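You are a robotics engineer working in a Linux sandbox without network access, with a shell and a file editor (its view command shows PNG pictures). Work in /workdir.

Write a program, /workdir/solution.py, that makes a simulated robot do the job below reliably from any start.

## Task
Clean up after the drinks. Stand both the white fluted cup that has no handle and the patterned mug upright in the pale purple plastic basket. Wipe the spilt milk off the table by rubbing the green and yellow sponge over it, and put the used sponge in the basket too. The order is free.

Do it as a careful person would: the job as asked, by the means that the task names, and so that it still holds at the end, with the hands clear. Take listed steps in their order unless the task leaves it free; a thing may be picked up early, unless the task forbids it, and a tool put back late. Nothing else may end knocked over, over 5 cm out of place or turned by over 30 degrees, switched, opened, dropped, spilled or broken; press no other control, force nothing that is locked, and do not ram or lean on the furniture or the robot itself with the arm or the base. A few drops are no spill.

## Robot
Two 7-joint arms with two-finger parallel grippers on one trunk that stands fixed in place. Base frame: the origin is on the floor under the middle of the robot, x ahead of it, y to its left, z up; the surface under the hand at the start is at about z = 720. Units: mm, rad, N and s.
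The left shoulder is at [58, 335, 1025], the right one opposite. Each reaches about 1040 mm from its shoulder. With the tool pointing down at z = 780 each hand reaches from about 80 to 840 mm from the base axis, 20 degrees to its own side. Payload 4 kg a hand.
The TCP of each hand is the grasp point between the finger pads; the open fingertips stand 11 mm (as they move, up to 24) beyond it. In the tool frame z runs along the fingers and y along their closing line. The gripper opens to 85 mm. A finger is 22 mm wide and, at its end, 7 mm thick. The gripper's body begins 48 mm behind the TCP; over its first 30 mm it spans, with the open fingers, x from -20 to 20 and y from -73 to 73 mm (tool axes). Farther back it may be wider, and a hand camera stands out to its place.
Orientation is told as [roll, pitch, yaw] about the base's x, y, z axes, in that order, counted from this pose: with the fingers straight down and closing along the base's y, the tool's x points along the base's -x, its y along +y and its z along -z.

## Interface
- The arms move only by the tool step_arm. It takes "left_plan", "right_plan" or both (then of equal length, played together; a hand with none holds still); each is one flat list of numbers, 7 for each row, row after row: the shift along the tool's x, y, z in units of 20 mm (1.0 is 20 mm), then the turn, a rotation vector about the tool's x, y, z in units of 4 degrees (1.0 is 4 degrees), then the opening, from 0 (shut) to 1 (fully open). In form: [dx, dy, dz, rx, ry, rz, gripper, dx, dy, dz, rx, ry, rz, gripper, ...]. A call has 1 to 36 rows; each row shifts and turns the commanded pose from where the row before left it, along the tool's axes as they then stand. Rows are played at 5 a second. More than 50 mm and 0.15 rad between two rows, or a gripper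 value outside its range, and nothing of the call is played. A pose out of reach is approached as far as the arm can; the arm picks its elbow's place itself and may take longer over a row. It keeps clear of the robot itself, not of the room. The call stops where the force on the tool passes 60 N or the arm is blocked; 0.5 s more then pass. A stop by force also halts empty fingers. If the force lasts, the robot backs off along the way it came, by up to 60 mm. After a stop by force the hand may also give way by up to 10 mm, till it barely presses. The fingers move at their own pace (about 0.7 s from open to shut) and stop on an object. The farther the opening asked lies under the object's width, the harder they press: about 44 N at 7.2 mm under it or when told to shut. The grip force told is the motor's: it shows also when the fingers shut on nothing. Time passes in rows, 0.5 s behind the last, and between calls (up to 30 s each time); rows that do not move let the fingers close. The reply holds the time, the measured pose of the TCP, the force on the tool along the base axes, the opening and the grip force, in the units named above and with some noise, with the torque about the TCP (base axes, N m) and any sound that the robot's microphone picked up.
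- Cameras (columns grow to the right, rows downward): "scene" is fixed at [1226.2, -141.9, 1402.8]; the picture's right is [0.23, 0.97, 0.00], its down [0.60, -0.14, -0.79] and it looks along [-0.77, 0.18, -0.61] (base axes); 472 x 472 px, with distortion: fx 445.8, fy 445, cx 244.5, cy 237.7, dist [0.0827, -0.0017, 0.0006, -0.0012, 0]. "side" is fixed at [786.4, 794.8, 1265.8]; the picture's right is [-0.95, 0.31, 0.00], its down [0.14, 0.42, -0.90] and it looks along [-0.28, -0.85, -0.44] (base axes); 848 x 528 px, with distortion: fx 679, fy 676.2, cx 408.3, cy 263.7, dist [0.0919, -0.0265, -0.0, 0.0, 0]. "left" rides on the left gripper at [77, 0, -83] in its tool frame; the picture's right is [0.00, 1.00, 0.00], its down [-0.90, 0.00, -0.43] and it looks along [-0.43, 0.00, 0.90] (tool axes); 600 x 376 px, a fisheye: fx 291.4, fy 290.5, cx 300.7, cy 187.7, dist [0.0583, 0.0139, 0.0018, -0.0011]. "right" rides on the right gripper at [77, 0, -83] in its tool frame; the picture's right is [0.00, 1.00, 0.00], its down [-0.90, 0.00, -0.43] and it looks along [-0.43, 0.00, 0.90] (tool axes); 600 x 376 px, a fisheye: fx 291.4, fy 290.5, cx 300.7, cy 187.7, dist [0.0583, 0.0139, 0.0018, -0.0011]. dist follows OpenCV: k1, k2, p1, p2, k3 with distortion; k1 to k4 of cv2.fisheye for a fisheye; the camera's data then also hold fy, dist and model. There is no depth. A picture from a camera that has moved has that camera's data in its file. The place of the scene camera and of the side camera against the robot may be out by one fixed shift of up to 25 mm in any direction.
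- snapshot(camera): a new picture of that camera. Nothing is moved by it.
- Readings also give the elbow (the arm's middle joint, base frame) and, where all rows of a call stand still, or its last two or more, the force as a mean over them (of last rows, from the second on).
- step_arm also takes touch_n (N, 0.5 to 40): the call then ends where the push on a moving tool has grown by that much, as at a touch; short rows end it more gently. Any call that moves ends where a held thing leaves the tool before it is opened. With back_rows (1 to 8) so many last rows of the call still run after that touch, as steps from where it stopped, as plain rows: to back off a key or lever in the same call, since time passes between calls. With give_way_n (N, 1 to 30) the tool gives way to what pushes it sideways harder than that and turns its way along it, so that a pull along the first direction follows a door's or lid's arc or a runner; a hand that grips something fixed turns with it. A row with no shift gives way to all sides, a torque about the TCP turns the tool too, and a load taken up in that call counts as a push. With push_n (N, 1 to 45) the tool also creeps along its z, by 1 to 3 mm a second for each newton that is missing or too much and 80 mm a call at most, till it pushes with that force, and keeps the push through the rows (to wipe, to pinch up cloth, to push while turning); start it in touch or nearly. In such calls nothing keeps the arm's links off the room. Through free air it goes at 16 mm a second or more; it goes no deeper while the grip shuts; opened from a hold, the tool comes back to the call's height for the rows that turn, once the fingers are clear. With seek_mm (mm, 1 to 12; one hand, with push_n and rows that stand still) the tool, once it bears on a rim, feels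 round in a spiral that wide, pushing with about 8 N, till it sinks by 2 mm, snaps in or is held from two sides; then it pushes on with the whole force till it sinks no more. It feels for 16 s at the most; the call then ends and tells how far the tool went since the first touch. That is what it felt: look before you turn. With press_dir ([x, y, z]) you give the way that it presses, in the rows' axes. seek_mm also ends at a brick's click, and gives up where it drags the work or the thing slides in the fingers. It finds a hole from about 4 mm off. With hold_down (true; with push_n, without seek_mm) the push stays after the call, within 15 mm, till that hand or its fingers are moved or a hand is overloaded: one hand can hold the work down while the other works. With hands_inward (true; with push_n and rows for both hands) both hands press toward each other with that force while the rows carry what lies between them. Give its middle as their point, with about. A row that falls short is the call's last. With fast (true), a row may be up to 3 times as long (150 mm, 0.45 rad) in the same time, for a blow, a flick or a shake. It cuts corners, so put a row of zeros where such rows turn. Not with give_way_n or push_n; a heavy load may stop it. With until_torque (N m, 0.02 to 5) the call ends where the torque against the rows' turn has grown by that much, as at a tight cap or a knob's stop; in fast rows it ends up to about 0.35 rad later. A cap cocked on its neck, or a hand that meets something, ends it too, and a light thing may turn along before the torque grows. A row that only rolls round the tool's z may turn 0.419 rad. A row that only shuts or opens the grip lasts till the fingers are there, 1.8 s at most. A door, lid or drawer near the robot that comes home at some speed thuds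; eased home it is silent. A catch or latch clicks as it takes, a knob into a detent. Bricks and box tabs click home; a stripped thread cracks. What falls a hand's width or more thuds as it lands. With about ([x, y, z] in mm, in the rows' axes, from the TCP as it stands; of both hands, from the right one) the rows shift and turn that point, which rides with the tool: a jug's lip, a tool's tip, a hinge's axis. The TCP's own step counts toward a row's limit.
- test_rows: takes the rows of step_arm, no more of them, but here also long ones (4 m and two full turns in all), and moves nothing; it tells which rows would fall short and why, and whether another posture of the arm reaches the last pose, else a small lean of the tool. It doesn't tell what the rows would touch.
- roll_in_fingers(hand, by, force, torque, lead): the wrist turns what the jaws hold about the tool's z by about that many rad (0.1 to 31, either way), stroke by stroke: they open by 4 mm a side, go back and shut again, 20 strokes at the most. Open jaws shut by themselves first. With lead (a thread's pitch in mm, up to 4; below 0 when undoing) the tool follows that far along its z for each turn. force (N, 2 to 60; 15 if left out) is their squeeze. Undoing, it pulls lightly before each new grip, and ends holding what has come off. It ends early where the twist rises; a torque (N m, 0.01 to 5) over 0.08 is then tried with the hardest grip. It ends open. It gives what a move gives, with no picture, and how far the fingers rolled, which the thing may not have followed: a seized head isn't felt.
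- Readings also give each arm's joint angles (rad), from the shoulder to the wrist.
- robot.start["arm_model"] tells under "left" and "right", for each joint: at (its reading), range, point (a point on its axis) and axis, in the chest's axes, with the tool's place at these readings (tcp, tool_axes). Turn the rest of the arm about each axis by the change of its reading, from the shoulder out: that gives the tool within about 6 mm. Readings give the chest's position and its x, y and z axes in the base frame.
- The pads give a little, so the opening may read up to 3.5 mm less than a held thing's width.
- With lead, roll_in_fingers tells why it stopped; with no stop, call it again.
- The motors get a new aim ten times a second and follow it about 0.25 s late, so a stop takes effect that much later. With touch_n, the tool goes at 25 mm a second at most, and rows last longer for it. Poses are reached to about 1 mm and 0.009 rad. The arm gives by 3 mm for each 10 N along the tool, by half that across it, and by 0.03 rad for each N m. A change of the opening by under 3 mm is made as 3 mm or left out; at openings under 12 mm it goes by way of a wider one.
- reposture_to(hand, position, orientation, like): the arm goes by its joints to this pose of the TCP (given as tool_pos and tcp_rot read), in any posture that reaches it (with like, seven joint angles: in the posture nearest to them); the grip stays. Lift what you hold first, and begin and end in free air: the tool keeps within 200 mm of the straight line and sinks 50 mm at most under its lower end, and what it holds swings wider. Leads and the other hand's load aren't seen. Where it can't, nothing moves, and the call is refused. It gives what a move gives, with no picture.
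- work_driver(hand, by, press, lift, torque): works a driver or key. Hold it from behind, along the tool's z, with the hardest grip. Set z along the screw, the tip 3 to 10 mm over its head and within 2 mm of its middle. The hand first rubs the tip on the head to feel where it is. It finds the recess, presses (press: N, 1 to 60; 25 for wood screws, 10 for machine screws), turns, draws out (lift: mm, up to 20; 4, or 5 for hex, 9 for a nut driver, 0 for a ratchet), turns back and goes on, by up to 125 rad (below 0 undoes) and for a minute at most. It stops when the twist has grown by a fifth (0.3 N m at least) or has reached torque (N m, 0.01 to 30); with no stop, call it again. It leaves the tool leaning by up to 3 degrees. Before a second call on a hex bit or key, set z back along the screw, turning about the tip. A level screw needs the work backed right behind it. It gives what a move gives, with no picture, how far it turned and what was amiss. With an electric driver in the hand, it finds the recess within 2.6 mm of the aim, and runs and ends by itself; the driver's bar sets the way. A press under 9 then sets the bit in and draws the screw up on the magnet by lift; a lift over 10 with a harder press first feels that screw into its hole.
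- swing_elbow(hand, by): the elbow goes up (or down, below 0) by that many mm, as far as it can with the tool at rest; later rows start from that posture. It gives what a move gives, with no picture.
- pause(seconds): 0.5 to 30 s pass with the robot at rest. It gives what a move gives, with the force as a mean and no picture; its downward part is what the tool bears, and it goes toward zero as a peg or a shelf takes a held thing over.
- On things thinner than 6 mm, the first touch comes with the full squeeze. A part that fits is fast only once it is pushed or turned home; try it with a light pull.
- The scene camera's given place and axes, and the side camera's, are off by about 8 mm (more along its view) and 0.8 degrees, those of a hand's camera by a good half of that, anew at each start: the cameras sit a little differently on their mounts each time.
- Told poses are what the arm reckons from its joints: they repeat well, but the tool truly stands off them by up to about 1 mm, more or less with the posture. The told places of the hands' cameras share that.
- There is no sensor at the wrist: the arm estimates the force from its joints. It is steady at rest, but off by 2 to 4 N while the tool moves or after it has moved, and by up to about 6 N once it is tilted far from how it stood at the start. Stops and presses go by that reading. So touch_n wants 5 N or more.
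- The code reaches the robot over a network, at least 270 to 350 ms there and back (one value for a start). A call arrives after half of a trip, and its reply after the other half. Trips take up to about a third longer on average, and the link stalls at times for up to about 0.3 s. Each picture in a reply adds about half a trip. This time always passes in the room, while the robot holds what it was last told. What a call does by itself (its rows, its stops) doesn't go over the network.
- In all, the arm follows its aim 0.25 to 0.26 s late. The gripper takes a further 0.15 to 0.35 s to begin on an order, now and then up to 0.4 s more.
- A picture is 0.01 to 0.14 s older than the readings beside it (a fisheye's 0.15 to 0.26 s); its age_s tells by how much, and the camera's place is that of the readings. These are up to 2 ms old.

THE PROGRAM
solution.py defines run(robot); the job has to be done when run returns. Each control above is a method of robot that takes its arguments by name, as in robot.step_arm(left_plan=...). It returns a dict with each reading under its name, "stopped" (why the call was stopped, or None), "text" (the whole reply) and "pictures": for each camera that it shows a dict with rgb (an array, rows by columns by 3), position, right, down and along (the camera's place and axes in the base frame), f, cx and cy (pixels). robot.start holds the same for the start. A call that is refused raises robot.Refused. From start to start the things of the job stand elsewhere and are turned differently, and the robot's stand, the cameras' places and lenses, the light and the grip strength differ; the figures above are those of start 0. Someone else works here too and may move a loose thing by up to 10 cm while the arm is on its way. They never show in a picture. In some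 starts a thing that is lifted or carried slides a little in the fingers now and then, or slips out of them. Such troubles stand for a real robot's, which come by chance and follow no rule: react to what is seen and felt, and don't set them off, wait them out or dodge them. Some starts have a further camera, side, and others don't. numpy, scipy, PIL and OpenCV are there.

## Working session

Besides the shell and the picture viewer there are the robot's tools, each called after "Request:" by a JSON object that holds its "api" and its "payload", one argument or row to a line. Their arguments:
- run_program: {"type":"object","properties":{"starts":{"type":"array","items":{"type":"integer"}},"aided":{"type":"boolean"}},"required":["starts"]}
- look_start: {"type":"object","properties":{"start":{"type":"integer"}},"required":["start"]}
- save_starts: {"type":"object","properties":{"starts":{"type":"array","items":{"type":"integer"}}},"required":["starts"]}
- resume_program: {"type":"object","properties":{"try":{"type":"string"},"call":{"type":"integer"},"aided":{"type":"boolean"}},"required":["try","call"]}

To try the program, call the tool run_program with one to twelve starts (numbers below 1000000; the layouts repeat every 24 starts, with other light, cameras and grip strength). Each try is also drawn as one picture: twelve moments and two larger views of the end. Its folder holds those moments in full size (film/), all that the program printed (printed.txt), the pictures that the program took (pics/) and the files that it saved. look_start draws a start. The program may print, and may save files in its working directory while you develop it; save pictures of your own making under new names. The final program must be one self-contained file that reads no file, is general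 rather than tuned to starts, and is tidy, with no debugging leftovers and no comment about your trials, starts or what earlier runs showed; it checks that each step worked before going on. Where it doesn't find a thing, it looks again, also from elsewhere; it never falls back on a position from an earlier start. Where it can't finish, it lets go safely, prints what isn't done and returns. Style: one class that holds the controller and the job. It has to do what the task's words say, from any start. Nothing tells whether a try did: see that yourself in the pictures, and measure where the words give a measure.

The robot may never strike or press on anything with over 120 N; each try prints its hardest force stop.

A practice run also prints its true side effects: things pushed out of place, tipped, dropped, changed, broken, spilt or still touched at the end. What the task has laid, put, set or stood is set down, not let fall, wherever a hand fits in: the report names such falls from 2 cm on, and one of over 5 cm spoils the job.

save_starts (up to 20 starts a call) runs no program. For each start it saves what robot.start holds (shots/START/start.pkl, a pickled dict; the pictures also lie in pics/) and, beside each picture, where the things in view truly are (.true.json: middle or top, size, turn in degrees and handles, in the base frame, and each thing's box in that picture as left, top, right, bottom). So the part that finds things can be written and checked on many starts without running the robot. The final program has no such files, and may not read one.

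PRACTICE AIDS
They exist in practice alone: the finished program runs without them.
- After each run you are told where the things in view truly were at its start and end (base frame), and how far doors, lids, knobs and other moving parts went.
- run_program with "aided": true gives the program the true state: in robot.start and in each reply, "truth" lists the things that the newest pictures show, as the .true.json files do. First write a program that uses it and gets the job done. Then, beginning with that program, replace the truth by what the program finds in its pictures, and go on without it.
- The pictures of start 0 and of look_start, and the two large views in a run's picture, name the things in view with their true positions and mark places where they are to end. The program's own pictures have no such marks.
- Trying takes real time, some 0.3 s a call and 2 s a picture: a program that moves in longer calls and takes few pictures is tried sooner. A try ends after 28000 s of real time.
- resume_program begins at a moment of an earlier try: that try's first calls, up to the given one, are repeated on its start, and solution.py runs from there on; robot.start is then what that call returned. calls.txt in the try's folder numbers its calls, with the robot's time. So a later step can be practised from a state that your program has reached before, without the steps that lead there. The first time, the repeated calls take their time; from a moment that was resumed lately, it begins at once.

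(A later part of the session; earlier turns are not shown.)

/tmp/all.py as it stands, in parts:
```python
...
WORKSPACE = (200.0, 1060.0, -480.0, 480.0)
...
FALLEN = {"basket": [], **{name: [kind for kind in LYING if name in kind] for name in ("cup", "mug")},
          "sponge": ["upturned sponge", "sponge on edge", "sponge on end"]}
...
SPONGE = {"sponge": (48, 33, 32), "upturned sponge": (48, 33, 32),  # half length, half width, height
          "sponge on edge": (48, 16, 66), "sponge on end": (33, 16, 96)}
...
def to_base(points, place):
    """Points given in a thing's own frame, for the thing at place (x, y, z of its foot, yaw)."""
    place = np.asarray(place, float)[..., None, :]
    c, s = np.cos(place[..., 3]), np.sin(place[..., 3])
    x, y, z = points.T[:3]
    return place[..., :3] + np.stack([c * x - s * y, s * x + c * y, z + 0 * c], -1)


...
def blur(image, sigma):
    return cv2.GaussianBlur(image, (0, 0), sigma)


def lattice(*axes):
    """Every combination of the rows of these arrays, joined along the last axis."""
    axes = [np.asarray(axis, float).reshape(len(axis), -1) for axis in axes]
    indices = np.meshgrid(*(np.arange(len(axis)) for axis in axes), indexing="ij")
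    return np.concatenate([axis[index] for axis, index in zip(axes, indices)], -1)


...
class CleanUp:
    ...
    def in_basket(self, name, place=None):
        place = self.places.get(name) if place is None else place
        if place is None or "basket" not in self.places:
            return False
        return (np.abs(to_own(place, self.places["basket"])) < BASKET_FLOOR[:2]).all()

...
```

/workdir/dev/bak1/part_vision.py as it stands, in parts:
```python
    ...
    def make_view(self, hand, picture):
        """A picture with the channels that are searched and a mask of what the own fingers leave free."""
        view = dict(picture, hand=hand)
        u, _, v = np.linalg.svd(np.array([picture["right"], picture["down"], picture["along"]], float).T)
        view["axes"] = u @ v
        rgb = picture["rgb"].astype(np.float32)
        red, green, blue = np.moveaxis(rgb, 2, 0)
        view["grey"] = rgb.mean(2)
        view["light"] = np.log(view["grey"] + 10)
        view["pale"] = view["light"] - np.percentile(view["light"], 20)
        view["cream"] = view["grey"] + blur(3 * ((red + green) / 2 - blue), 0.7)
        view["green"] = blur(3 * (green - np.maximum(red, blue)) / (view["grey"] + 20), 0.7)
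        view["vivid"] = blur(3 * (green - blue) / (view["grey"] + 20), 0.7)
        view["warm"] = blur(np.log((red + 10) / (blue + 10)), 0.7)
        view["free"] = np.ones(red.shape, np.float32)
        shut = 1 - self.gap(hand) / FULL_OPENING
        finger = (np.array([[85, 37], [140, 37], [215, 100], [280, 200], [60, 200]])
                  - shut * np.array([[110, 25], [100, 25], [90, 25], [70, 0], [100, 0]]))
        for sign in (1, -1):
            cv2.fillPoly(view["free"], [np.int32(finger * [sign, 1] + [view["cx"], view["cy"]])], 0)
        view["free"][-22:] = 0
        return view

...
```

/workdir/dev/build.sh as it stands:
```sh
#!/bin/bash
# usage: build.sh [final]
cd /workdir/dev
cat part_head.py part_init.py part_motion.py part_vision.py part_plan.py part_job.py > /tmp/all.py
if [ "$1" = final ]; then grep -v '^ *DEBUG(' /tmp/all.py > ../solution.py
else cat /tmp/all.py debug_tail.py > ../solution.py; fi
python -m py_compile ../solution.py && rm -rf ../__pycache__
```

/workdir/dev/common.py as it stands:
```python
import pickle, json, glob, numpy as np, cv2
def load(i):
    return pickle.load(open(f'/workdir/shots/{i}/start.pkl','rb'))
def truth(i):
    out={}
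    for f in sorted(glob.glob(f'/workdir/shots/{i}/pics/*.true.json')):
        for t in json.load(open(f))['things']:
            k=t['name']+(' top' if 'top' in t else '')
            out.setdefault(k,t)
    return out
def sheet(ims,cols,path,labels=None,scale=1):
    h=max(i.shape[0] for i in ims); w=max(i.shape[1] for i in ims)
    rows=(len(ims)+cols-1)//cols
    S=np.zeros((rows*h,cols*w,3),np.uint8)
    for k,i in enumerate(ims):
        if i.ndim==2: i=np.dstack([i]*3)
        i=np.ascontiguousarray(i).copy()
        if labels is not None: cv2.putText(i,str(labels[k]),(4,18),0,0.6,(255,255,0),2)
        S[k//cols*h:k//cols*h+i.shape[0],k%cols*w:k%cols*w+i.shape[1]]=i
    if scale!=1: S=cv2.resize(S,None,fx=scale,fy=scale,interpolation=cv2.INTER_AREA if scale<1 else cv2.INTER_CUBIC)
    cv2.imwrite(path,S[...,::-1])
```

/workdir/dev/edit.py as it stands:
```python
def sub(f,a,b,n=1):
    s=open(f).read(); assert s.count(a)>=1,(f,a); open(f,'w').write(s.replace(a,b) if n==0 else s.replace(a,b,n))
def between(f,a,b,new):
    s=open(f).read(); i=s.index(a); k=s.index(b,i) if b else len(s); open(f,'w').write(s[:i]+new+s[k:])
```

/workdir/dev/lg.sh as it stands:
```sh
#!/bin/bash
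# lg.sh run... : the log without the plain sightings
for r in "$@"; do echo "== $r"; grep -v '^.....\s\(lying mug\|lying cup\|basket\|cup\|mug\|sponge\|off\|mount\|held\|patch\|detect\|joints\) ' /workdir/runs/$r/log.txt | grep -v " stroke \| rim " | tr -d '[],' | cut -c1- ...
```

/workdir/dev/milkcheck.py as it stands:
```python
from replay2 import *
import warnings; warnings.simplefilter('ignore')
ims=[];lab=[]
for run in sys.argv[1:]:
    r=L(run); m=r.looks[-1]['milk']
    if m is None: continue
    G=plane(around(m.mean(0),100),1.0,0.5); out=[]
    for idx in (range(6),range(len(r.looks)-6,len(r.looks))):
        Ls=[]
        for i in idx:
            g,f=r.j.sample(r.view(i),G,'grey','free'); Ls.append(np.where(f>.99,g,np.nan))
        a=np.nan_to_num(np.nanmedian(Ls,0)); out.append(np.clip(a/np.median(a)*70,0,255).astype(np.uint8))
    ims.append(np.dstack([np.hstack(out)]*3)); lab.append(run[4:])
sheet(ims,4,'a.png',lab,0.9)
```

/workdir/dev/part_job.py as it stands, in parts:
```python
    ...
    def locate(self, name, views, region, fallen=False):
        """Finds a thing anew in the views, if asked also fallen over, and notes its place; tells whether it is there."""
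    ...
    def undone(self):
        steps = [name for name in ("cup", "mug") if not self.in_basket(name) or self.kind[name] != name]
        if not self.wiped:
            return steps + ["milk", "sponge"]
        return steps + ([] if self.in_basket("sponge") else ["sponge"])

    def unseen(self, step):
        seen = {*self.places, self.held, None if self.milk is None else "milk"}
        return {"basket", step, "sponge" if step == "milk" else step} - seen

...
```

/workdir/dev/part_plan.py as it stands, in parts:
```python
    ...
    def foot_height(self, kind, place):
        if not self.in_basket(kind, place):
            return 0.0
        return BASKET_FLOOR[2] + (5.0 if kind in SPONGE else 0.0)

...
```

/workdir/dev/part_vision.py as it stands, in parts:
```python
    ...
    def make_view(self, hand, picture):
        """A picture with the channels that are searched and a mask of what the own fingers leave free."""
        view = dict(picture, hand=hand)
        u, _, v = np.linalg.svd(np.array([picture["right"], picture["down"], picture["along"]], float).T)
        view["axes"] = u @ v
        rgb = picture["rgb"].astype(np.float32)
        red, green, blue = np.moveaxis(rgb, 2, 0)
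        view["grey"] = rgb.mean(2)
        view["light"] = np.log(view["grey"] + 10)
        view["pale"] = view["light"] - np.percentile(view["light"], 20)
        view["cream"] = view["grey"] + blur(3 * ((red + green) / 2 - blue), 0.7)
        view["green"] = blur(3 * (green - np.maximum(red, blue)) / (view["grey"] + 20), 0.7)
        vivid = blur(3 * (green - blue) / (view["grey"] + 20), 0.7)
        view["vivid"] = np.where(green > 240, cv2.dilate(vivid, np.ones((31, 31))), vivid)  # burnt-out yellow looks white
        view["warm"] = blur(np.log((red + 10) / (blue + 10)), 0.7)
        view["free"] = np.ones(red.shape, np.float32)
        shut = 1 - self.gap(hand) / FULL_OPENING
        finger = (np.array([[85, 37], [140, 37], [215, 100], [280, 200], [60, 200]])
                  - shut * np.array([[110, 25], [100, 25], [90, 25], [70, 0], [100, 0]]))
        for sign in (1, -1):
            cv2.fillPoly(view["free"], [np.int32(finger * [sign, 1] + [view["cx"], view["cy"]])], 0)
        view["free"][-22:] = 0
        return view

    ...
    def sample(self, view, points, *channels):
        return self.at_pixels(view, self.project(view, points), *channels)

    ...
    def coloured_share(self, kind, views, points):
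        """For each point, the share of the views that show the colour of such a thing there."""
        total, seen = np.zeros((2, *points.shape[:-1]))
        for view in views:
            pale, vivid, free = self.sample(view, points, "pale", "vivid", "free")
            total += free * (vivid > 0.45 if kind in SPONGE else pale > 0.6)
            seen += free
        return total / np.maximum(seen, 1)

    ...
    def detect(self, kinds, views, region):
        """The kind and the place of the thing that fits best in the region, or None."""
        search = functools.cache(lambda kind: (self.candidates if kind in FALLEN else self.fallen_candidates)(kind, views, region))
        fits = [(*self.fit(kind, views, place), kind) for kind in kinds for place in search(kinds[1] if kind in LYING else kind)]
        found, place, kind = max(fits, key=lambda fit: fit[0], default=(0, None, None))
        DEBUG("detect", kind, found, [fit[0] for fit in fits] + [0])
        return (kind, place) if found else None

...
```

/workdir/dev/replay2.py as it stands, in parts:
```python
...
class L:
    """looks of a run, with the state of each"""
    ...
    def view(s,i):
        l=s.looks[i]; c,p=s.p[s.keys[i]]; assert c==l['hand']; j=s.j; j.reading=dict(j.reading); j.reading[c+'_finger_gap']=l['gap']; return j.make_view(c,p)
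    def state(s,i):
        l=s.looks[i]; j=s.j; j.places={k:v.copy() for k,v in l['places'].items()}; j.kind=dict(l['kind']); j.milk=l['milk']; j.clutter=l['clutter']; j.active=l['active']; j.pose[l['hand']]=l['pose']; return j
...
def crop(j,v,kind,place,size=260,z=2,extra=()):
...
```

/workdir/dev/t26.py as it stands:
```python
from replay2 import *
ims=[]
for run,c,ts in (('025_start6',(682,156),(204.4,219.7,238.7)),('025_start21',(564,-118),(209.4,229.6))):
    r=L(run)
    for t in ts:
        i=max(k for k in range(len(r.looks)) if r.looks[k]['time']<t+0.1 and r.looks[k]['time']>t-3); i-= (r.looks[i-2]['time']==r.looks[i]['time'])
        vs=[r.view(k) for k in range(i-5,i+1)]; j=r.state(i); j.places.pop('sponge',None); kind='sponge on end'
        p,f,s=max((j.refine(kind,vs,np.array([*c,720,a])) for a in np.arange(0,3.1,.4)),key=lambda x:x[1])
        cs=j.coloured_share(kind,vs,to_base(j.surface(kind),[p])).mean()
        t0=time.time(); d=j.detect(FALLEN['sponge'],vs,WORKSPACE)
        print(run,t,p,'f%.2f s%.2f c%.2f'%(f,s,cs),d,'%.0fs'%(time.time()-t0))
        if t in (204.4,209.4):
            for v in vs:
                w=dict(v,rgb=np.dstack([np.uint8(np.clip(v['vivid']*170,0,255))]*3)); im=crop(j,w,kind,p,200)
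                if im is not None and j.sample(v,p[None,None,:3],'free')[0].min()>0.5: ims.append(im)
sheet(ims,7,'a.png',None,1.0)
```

```bash
cd /workdir/dev; W=120 ./lg.sh 026_start6; grep stroke ../runs/026_start6/log.txt | head -5; python milkcheck.py 026_start6
```

```text
== 026_start6
207.0 survey 551.1 51.6 720.5 709
207.0 pick sponge on end left 679.7 152.8 785.0 -29.0 0.0
237.3 gripped 16.8 18.1
239.3 wipe 487.6 3.2 785.0 613.9 98.9 785.0 -20.0 0.0 4 0.06
284.8 change inf
284.8 wipe 487.6 3.2 785.0 613.9 98.9 785.0 -20.0 0.0 4 0.03
331.7 change 2556.0
331.7 wipe 487.6 3.2 785.0 613.9 98.9 785.0 -20.0 0.0 4 0.03
377.6 change 0.0
377.6 drop sponge left 438.6 -225.6 793.0 -70.0 0.0
386.6 touch 80.5 16.4 -0.2 0.9 2.3
386.6 TROUBLE the sponge found no footing where it was to stand
387.9 drop sponge left 680.0 120.0 785.0 -70.0 0.0
399.4 touch 2.13 16.4 -0.5 -1.1 1.3
418.2 survey 551.1 51.6 720.5 872
418.2 pick sponge on end left 684.9 125.9 785.0 -75.6 0.0
444.4 gripped 16.8 17.6
446.4 drop sponge left 441.9 -186.0 793.0 -50.0 0.0
455.3 touch 66.3 16.8 -0.5 0.0 2.4
455.3 TROUBLE the sponge found no footing where it was to stand
457.4 drop sponge left 680.0 120.0 785.0 -50.0 0.0
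468.2 touch -2.3 16.8 1.0 -0.2 1.6
501.9 survey 551.1 51.6 720.5 179
501.9 pick sponge on end left 678.9 124.3 785.0 -49.0 0.0
523.0 gripped 16.8 17.5
525.0 drop sponge left 438.7 -225.9 793.0 -70.0 0.0
534.0 touch 70.8 16.8 1.2 -0.1 3.7
534.0 TROUBLE the sponge found no footing where it was to stand
535.5 drop sponge left 680.0 120.0 785.0 -70.0 0.0
547.8 touch -3.79 16.8 -0.4 1.1 2.0
564.4 survey 551.1 51.6 720.5 693
564.4 pick sponge on end left 679.9 124.1 785.0 -70.5 0.0
588.5 gripped 16.8 18.1
590.5 drop sponge left 438.7 -225.5 793.0 -70.0 0.0
598.7 touch 71.3 16.8 -1.1 0.5 2.2
598.7 TROUBLE the sponge found no footing where it was to stand
600.2 drop sponge left 680.0 120.0 785.0 -70.0 0.0
611.6 touch -4.43 16.8 0.2 1.0 2.4
629.2 survey 551.1 51.6 720.5 887
629.2 pick sponge on end left 685.6 122.6 785.0 -76.6 0.0
653.8 gripped 16.8 18.0
655.8 drop sponge left 441.6 -185.9 793.0 -50.0 0.0
664.0 touch 62.3 16.8 -0.5 0.1 1.9
664.0 TROUBLE the sponge found no footing where it was to stand
665.4 drop sponge left 680.0 120.0 785.0 -50.0 0.0
676.2 touch -3.54 16.8 -0.7 0.0 1.2
696.0 survey 551.1 51.6 720.5 186
696.0 pick sponge on end left 676.8 121.3 785.0 -50.3 0.0
720.0 gripped 16.8 17.4
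722.0 drop sponge left 442.0 -186.2 793.0 -50.0 0.0
730.0 touch 66.0 16.8 -0.6 -0.2 0.9
730.0 TROUBLE the sponge found no footing where it was to stand
731.4 drop sponge left 680.0 120.0 785.0 -50.0 0.0
742.3 touch -3.33 16.8 -0.4 0.6 1.6
758.4 survey 551.1 51.6 720.5 667
255.8 stroke [489.5, 5.5, 765.3] 16.0 16.0 [0.9, 3.5, 3.7]
263.0 stroke [514.4, -6.2, 765.0] 16.0 15.8 [1.8, 3.3, 3.2]
270.3 stroke [541.7, -16.6, 764.7] 16.0 15.7 [0.3, 3.1, 3.4]
277.5 stroke [568.8, -26.3, 764.1] 16.0 15.5 [1.9, 3.8, 3.3]
301.8 stroke [486.5, 2.6, 766.6] 16.0 16.0 [1.0, 2.4, 2.3]
```

```bash
cd /workdir/dev; grep -E "^ *[0-9.]+ (basket|cup|mug) " ../runs/026_start6/log.txt | head -3; grep -E "^ *[0-9.]+ basket " ../runs/025_start6/log.txt | head -1; grep -n -A6 "def basket_spots" part_plan.py
```

```text
207.0 basket [385.5, -200.9, 720.0, 3.1] None
207.0 cup [462.0, -154.9, 723.0, 0.0] None
207.0 mug [451.9, -257.4, 723.0, 2.1] None
 12.4 basket [385.5, -200.5, 720.0, -0.1] None
52:    def basket_spots(self, name):
53-        """Where a thing may be set down in the basket: vessels side by side at the bare end, the sponge opposite."""
54-        spots = lattice([-75, -55], [-20, 0, 20], [0]) if name == "sponge" else lattice([70, 80, 90], [-60, -51, 51, 60], [0])
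55-        spots = to_base(spots.reshape(-1, 3), self.places["basket"])
56-        return spots + [0, 0, self.foot_height(name, spots[0])]
57-
58-    def table_spots(self, name):
```

View /workdir/dev/a.png

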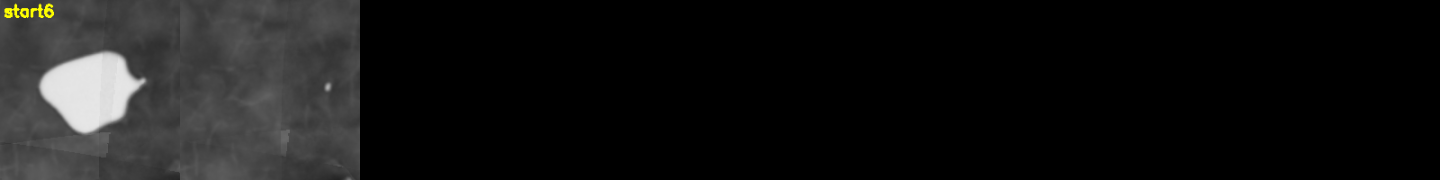

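```bash
cd /workdir/dev; python - <<'E'
from edit import *
between('part_plan.py','''        """Where a thing may be set down in the basket''','''    def table_spots''','''        """Where a thing may be set down in the basket: vessels side by side at the bare end and the sponge opposite,
        or wherever there is most room if those spots are taken."""
        others = np.reshape([place[:2] for other, place in self.places.items() if other not in (name, "basket")], (-1, 2))
        usual = ([-75, -55], [-20, 0, 20]) if name == "sponge" else ([70, 80, 90], [-60, -51, 51, 60])
        for along, across in (usual, ([-85, -40, 0, 40, 85], [-55, 0, 55])):
            spots = to_base(lattice(along, across, [0]).reshape(-1, 3), self.places["basket"])
            room = np.linalg.norm(spots[:, None, :2] - others, axis=-1).min(1, initial=200.0)
            if room.max() > 90:
                break
        return spots[room > min(90, room.max() - 10)] + [0, 0, self.foot_height(name, spots[0])]

''')
E
./build.sh; (python t6.py 0 1 2 3 4 5 6 7 8 9 10 11 > /tmp/a2.txt & python t6.py 12 13 14 15 16 17 18 19 20 21 22 23 > /tmp/b2.txt; wait); diff <(cat /tmp/a.txt /tmp/b.txt | sed 's/ [0-9]*s$//') <(cat /tmp/a2.txt /tmp/b2.txt | sed 's/ [0-9]*s$//') && echo same; grep -n " 377.6 \| 378\.\| 379\." ../runs/026_start6/calls.txt
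```

```text
same
136:136 377.6 s step_arm
```

```bash
cd /workdir/dev; awk '$2>398 && $2<412' ../runs/026_start6/calls.txt
```

```text
143 399.4 s step_arm
144 401.3 s step_arm
145 403.7 s step_arm
146 404.0 s snapshot
147 408.6 s step_arm
148 409.0 s snapshot
149 409.4 s snapshot
```

Request:
{"api": "resume_program", "payload": {
  "try": "026_start6",
  "call": 146
}}

```text
start 6: the program ran to its end; ended at 1323 s after 380 calls; force stops 0; side effects: none; picture: runs/027_start6/film.png
truly, at the start (base frame, mm): white fluted cup middle [699.0, 119.0, 757.0], turned 62.0 degrees; plastic basket top [385.0, -201.0, 723.0], turned 85.0 degrees; patterned mug middle [705.0, -304.0, 763.0], turned 89.0 degrees; sponge middle [556.0, 218.0, 736.0]; plastic basket middle [385.0, -201.0, 771.0], turned 85.0 degrees; large paper tissue middle [361.0, -202.0, 725.0], its own corners [[315.0, -259.0, 727.0], [401.0, -263.0, 726.0], [407.0, -145.0, 725.0], [320.0, -141.0, 724.0]], 100% lying open; tiny off-white bottle cap middle [565.0, 300.0, 764.0], turned 90.0 degrees; small paper tissue middle [317.0, -207.0, 724.0], its own corners [[283.0, -249.0, 725.0], [348.0, -250.0, 724.0], [350.0, -165.0, 724.0], [285.0, -163.0, 724.0]], 100% lying open; zip bag middle [340.0, -175.0, 726.0], its own corners [[258.0, -257.0, 727.0], [409.0, -269.0, 726.0], [422.0, -98.0, 724.0], [271.0, -87.0, 725.0]], 100% lying open; drinking glass middle [330.0, 350.0, 772.0], turned 90.0 degrees; tiny off-white bottle middle [565.0, 300.0, 744.0], turned 90.0 degrees
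truly, at the end (base frame, mm): white fluted cup middle [462.0, -154.0, 760.0], turned 62.0 degrees; plastic basket top [385.0, -201.0, 723.0], turned 85.0 degrees; patterned mug middle [444.0, -242.0, 766.0], turned 119.0 degrees; sponge middle [329.0, -224.0, 773.0]; plastic basket middle [385.0, -201.0, 771.0], turned 85.0 degrees; small pink-lidded box lid middle [390.0, 520.0, 761.0], turned 62.0 degrees; small pink-lidded box middle [390.0, 520.0, 741.0], turned 62.0 degrees; small blue stapler arm middle [395.0, 660.0, 741.0], turned to -0.0 degrees (shut 0.0, open 13.0); small blue stapler middle [395.0, 660.0, 730.0], turned 125.0 degrees; steel kettle middle [580.0, 772.0, 831.0], turned 90.0 degrees; black mesh pen cup middle [285.0, 660.0, 769.0], turned 90.0 degrees; small purple bottle middle [655.0, 590.0, 755.0], turned 90.0 degrees; drinking glass middle [330.0, 350.0, 772.0], turned 90.0 degrees; kettle base middle [580.0, 750.0, 733.0], turned 90.0 degrees; tiny off-white bottle cap middle [565.0, 300.0, 764.0], turned 90.0 degrees; sugar box lid middle [285.0, 820.0, 786.0], turned 98.0 degrees
truly, parts that move: steel stapler arm turns from 0 (shut) to 13 (open) degrees: -0 at the start, -0 to -0 on the way, -0 at the end; table cutlery drawer slides from 0 (shut) to 280 (open) mm: 0 at the start, 0 to 0 on the way, 0 at the end; small blue stapler arm turns from 0 (shut) to 13 (open) degrees: -0 at the start, -0 to -0 on the way, -0 at the end
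Can't see: milk
Can't see: milk
Can't see: milk
Can't see: milk
Can't see: milk
Can't see: milk
Can't see: sponge
Can't see: sponge
Not done: milk, sponge
```

```bash
cd /workdir/dev; W=120 ./lg.sh 027_start6 | tail -8
```

```text
1290.6 detect mug lying at 0 degrees 0.0 0.0 0.0 0.0 0.0 0.0 0.0 0.0 0.0 0.0 0.0 0.0 0.0 0.0 0.0 0.0 0.0 0.0 0.0 0.0 0.0
1310.0 mug 451.3 -257.6 723.0 2.1 -1.65 -0.26 0.0 0.0
1310.0 detect sponge 0.0 0.0 0.0 0.0 0.0
1310.0 detect upturned sponge 0.0 0.0 0.0 0.0 0.0 0.0 0.0 0.0 0.0 0.0 0.0 0.0 0.0 0.0 0.0 0.0 0.0 0.0 0.0 0.0 0.0 0.0 0.
1310.0 patch 483.2 -475.4 720.5 13 0.61 5.48
1310.0 patch 565.5 301.7 720.5 80 0.57 11.5
1310.0 patch 700.1 345.3 720.5 45 0.12 9.3
1310.0 survey False 164
```

```bash
cd /workdir/dev; grep -E " (pick|drop|touch|gripped|TROUBLE|survey|sponge|sponge on end) " ../runs/027_start6/log.txt | grep -v detect | tr -d '[],' | cut -c1-110 | head -60; cat > t27.py <<'E'
from replay2 import *
r=L('027_start6'); n=len(r.looks); ims=[]
for k in range(n-6,n):
    v=r.view(k); im=crop(r.j,v,'sponge on end',np.array([329,-224,728,0.]))
    if im is not None and r.j.sample(v,np.array([[[329,-224,770.]]]),'free')[0].min()>.5:
        ims+= [im, crop(r.j,dict(v,rgb=np.dstack([np.uint8(np.clip(v['vivid']*120+60,0,255))]*3)),'sponge on end',np.array([329,-224,728,0.]))]
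sheet(ims,6,'a.png',None,0.9)
E
python t27.py
```

```text
422.0 sponge on end 678.7 122.9 720.0 2.0 None
422.0 survey False 754
462.1 sponge on end 680.9 123.2 720.0 1.9 2.2 0.28 0.0 -0.03
462.1 survey False 808
494.2 sponge on end 686.5 126.9 720.0 1.7 5.66 3.7 0.0 -0.22
494.2 survey False 211
528.5 sponge on end 679.8 122.8 720.0 1.9 -6.7 -4.13 0.0 0.17
528.5 survey False 499
555.1 sponge on end 680.7 123.5 720.0 1.9 0.91 0.69 0.0 0.04
555.1 survey False 770
569.0 sponge on end 685.6 128.7 720.0 1.7 4.81 5.21 0.0 -0.22
569.0 survey False 173
569.0 pick sponge on end left 685.6 128.7 785.0 -82.0 0.0
583.4 sponge on end 679.8 122.2 720.0 1.9 -5.76 -6.5 0.0 0.22
583.4 pick sponge on end left 679.8 122.2 785.0 -69.4 0.0
585.6 sponge on end 680.5 122.1 720.0 1.9 0.67 -0.04 0.0 -0.0
595.7 gripped 16.8 17.0
597.9 drop sponge left 329.0 -216.4 793.0 -70.0 0.0
609.7 touch -2.2 16.8 0.0 -0.2 1.4
613.3 sponge on end 336.4 -221.9 728.0 -1.2 9.6 -4.3 0.0 0.0
642.9 sponge on end 325.9 -212.9 728.0 8.2 -10.6 8.9 0.0 9.4
642.9 survey False 477
642.9 pick sponge on end left 325.9 -212.9 793.0 -71.0 0.0
648.2 sponge on end 324.7 -207.9 728.0 8.1 -1.18 5.03 0.0 -0.04
658.9 gripped 16.4 16.1
660.7 drop sponge left 328.9 -216.1 793.0 -70.0 0.0
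670.1 touch -1.39 16.4 -0.4 0.6 0.3
673.6 sponge on end 334.3 -218.1 728.0 -1.1 6.03 -1.57 0.0 0.11
703.1 sponge on end 331.4 -220.4 728.0 -1.2 -2.94 -2.29 0.0 -0.12
703.1 survey False 852
703.1 pick sponge on end left 331.4 -220.4 793.0 -70.5 0.0
707.8 sponge on end 330.1 -216.3 728.0 -1.3 -1.26 4.07 0.0 -0.03
718.6 gripped 16.0 16.8
720.5 drop sponge left 328.9 -216.5 793.0 -70.0 0.0
729.9 touch -0.66 16.0 -0.2 0.6 1.6
733.5 sponge on end 336.5 -216.6 728.0 -1.2 7.8 1.1 0.0 -0.0
762.4 sponge on end 340.2 -216.4 728.0 -1.1 3.74 0.2 0.0 0.1
762.4 survey False 200
762.4 pick sponge on end left 340.2 -216.4 793.0 -64.3 0.0
766.4 sponge on end 333.3 -211.7 728.0 -1.0 -6.92 4.67 0.0 0.12
766.4 pick sponge on end left 333.3 -211.7 793.0 -57.4 0.0
772.5 sponge on end 335.5 -208.1 728.0 -1.2 2.17 3.65 0.0 -0.17
772.5 pick sponge on end left 335.5 -208.1 793.0 -67.1 0.0
775.0 sponge on end 337.2 -213.4 728.0 -1.2 1.75 -5.3 0.0 -0.03
784.7 gripped 16.0 17.1
786.7 drop sponge left 328.7 -216.5 793.0 -70.0 0.0
796.6 touch -3.16 16.0 0.8 -0.1 1.1
799.6 sponge on end 328.8 -223.3 728.0 -1.1 0.64 -5.91 0.0 0.11
826.8 sponge on end 326.1 -223.0 728.0 -1.3 -2.75 0.28 0.0 -0.17
826.8 survey False 520
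826.8 pick sponge on end left 326.1 -223.0 793.0 -72.9 0.0
835.2 upturned sponge 321.8 -219.3 728.0 1.9 -4.27 3.7 0.0 3.16
835.2 pick upturned sponge left 321.8 -219.3 760.0 -71.7 0.0
842.5 upturned sponge 322.3 -220.3 728.0 1.9 0.45 -0.98 0.0 -0.02
842.5 pick upturned sponge left 322.3 -220.3 760.0 -73.1 0.0
844.9 sponge on end 332.4 -219.9 728.0 1.9 10.1 0.5 0.0 0.0
844.9 pick sponge on end left 332.4 -219.9 793.0 -71.0 0.0
848.4 sponge on end 331.5 -215.3 728.0 1.9 -0.89 4.51 0.0 0.03
858.4 gripped 16.8 15.8
860.3 drop sponge left 328.9 -216.3 793.0 -70.0 0.0
```

View /workdir/dev/a.png

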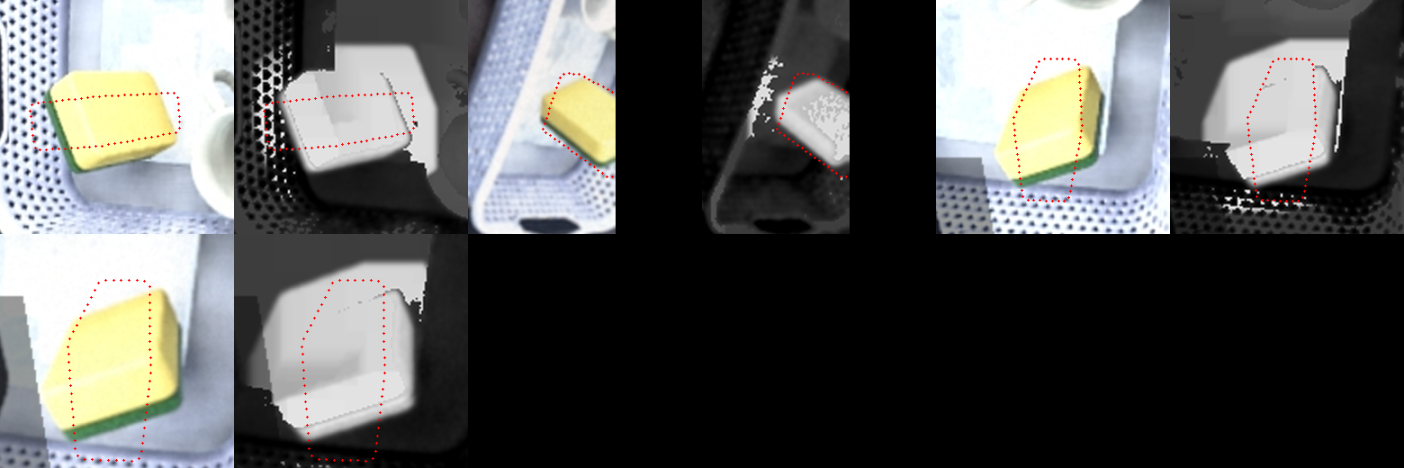

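```bash
cd /workdir/dev; python - <<'E'
from edit import *
f='part_vision.py'
between(f,'''        vivid = blur(3 * (green - blue)''','''        view["warm"] =''','''        view["vivid"] = blur(3 * (green - blue) / (view["grey"] + 20), 0.7)
        nearby = cv2.dilate(view["vivid"], np.ones((31, 31)))  # for where yellow is burnt out to white
        view["yellowish"] = np.float32(np.where(green > 240, nearby, view["vivid"]) > 0.45)
''')
sub(f,'''view["pale"] = view["light"] - np.percentile(view["light"], 20)''','''view["pale"] = np.float32(view["light"] > np.percentile(view["light"], 20) + 0.6)''')
between(f,'''            pale, vivid, free = self.sample''','''            seen += free
        return total / np.maximum(seen, 1)''','''            coloured, free = self.sample(view, points, "yellowish" if kind in SPONGE else "pale", "free")
            total += free * coloured
''')
between('part_job.py','''        if not self.wiped:
            return steps + ["milk", "sponge"]''','''    def unseen''','''        return steps + ([] if self.wiped else ["milk"]) + ([] if self.in_basket("sponge") else ["sponge"])

''')
E
./build.sh; python t26.py; cat > t28.py <<'E'
from replay2 import *
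r=L('027_start6'); n=len(r.looks)
for i in (n-1,):
    vs=[r.view(k) for k in range(i-5,i+1)]; j=r.state(i); j.places.pop('sponge',None); print(j.detect(FALLEN['sponge'],vs,WORKSPACE))
for run,name,t in (('021_start0','mug',110.1),('019_start6','cup',59.5),('016_start18','mug',215.9)):
    r=L(run); i=max(k for k in range(len(r.looks)) if r.looks[k]['time']<t+0.1 and (k<len(r.looks)-1 or '021' in run)); vs=[r.view(k) for k in range(i-5,i+1)]; j=r.state(i)
    for n in ('basket','cup','mug','sponge'):
        if n!=name: j.kind[n]=n; j.locate(n,vs,WORKSPACE)
    print(run,j.detect(FALLEN[name],vs,WORKSPACE))
E
python t28.py
```

```text
025_start6 204.4 [682.76 158.47 720.    -0.52] f0.90 s2.45 c0.88 ('sponge on end', array([682.71, 158.45, 720.  ,   2.62])) 6s
025_start6 219.7 [683.41 158.58 720.     2.64] f0.81 s3.00 c0.75 ('sponge on end', array([683.5 , 158.63, 720.  ,   2.64])) 6s
025_start6 238.7 [682.71 157.74 720.     2.61] f0.87 s3.00 c0.81 ('sponge on end', array([682.61, 157.7 , 720.  ,   2.61])) 5s
025_start21 209.4 [ 564.26 -118.82  720.      2.11] f0.85 s3.07 c0.82 ('sponge on end', array([ 564.23, -118.84,  720.  ,    2.11])) 6s
025_start21 229.6 [ 564.39 -118.15  720.      2.09] f0.89 s3.85 c0.88 ('sponge on end', array([ 564.39, -118.13,  720.  ,    2.08])) 6s
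('sponge on end', array([ 330.94, -223.64,  728.  ,    1.95]))
021_start0 ('mug lying at 42 degrees', array([ 248.37, -135.31,  723.  ,    4.41]))
019_start6 ('cup lying at 28 degrees', array([696.  , 110.4 , 720.  ,   2.16]))
016_start18 ('mug lying at 0 degrees', array([677.6 , 172.88, 720.  ,   3.68]))
```

```bash
cd /workdir/dev; ./build.sh; tail -3 ../solution.py | cut -c1-100; mkdir -p bak2; cp part_*.py debug_tail.py bak2/
```

```text
        pass
    finally:
        open('log.txt', 'w').write('\n'.join(_LOG) + '\n'); pickle.dump(_LOOKS, open('looks.pkl', 'w
```

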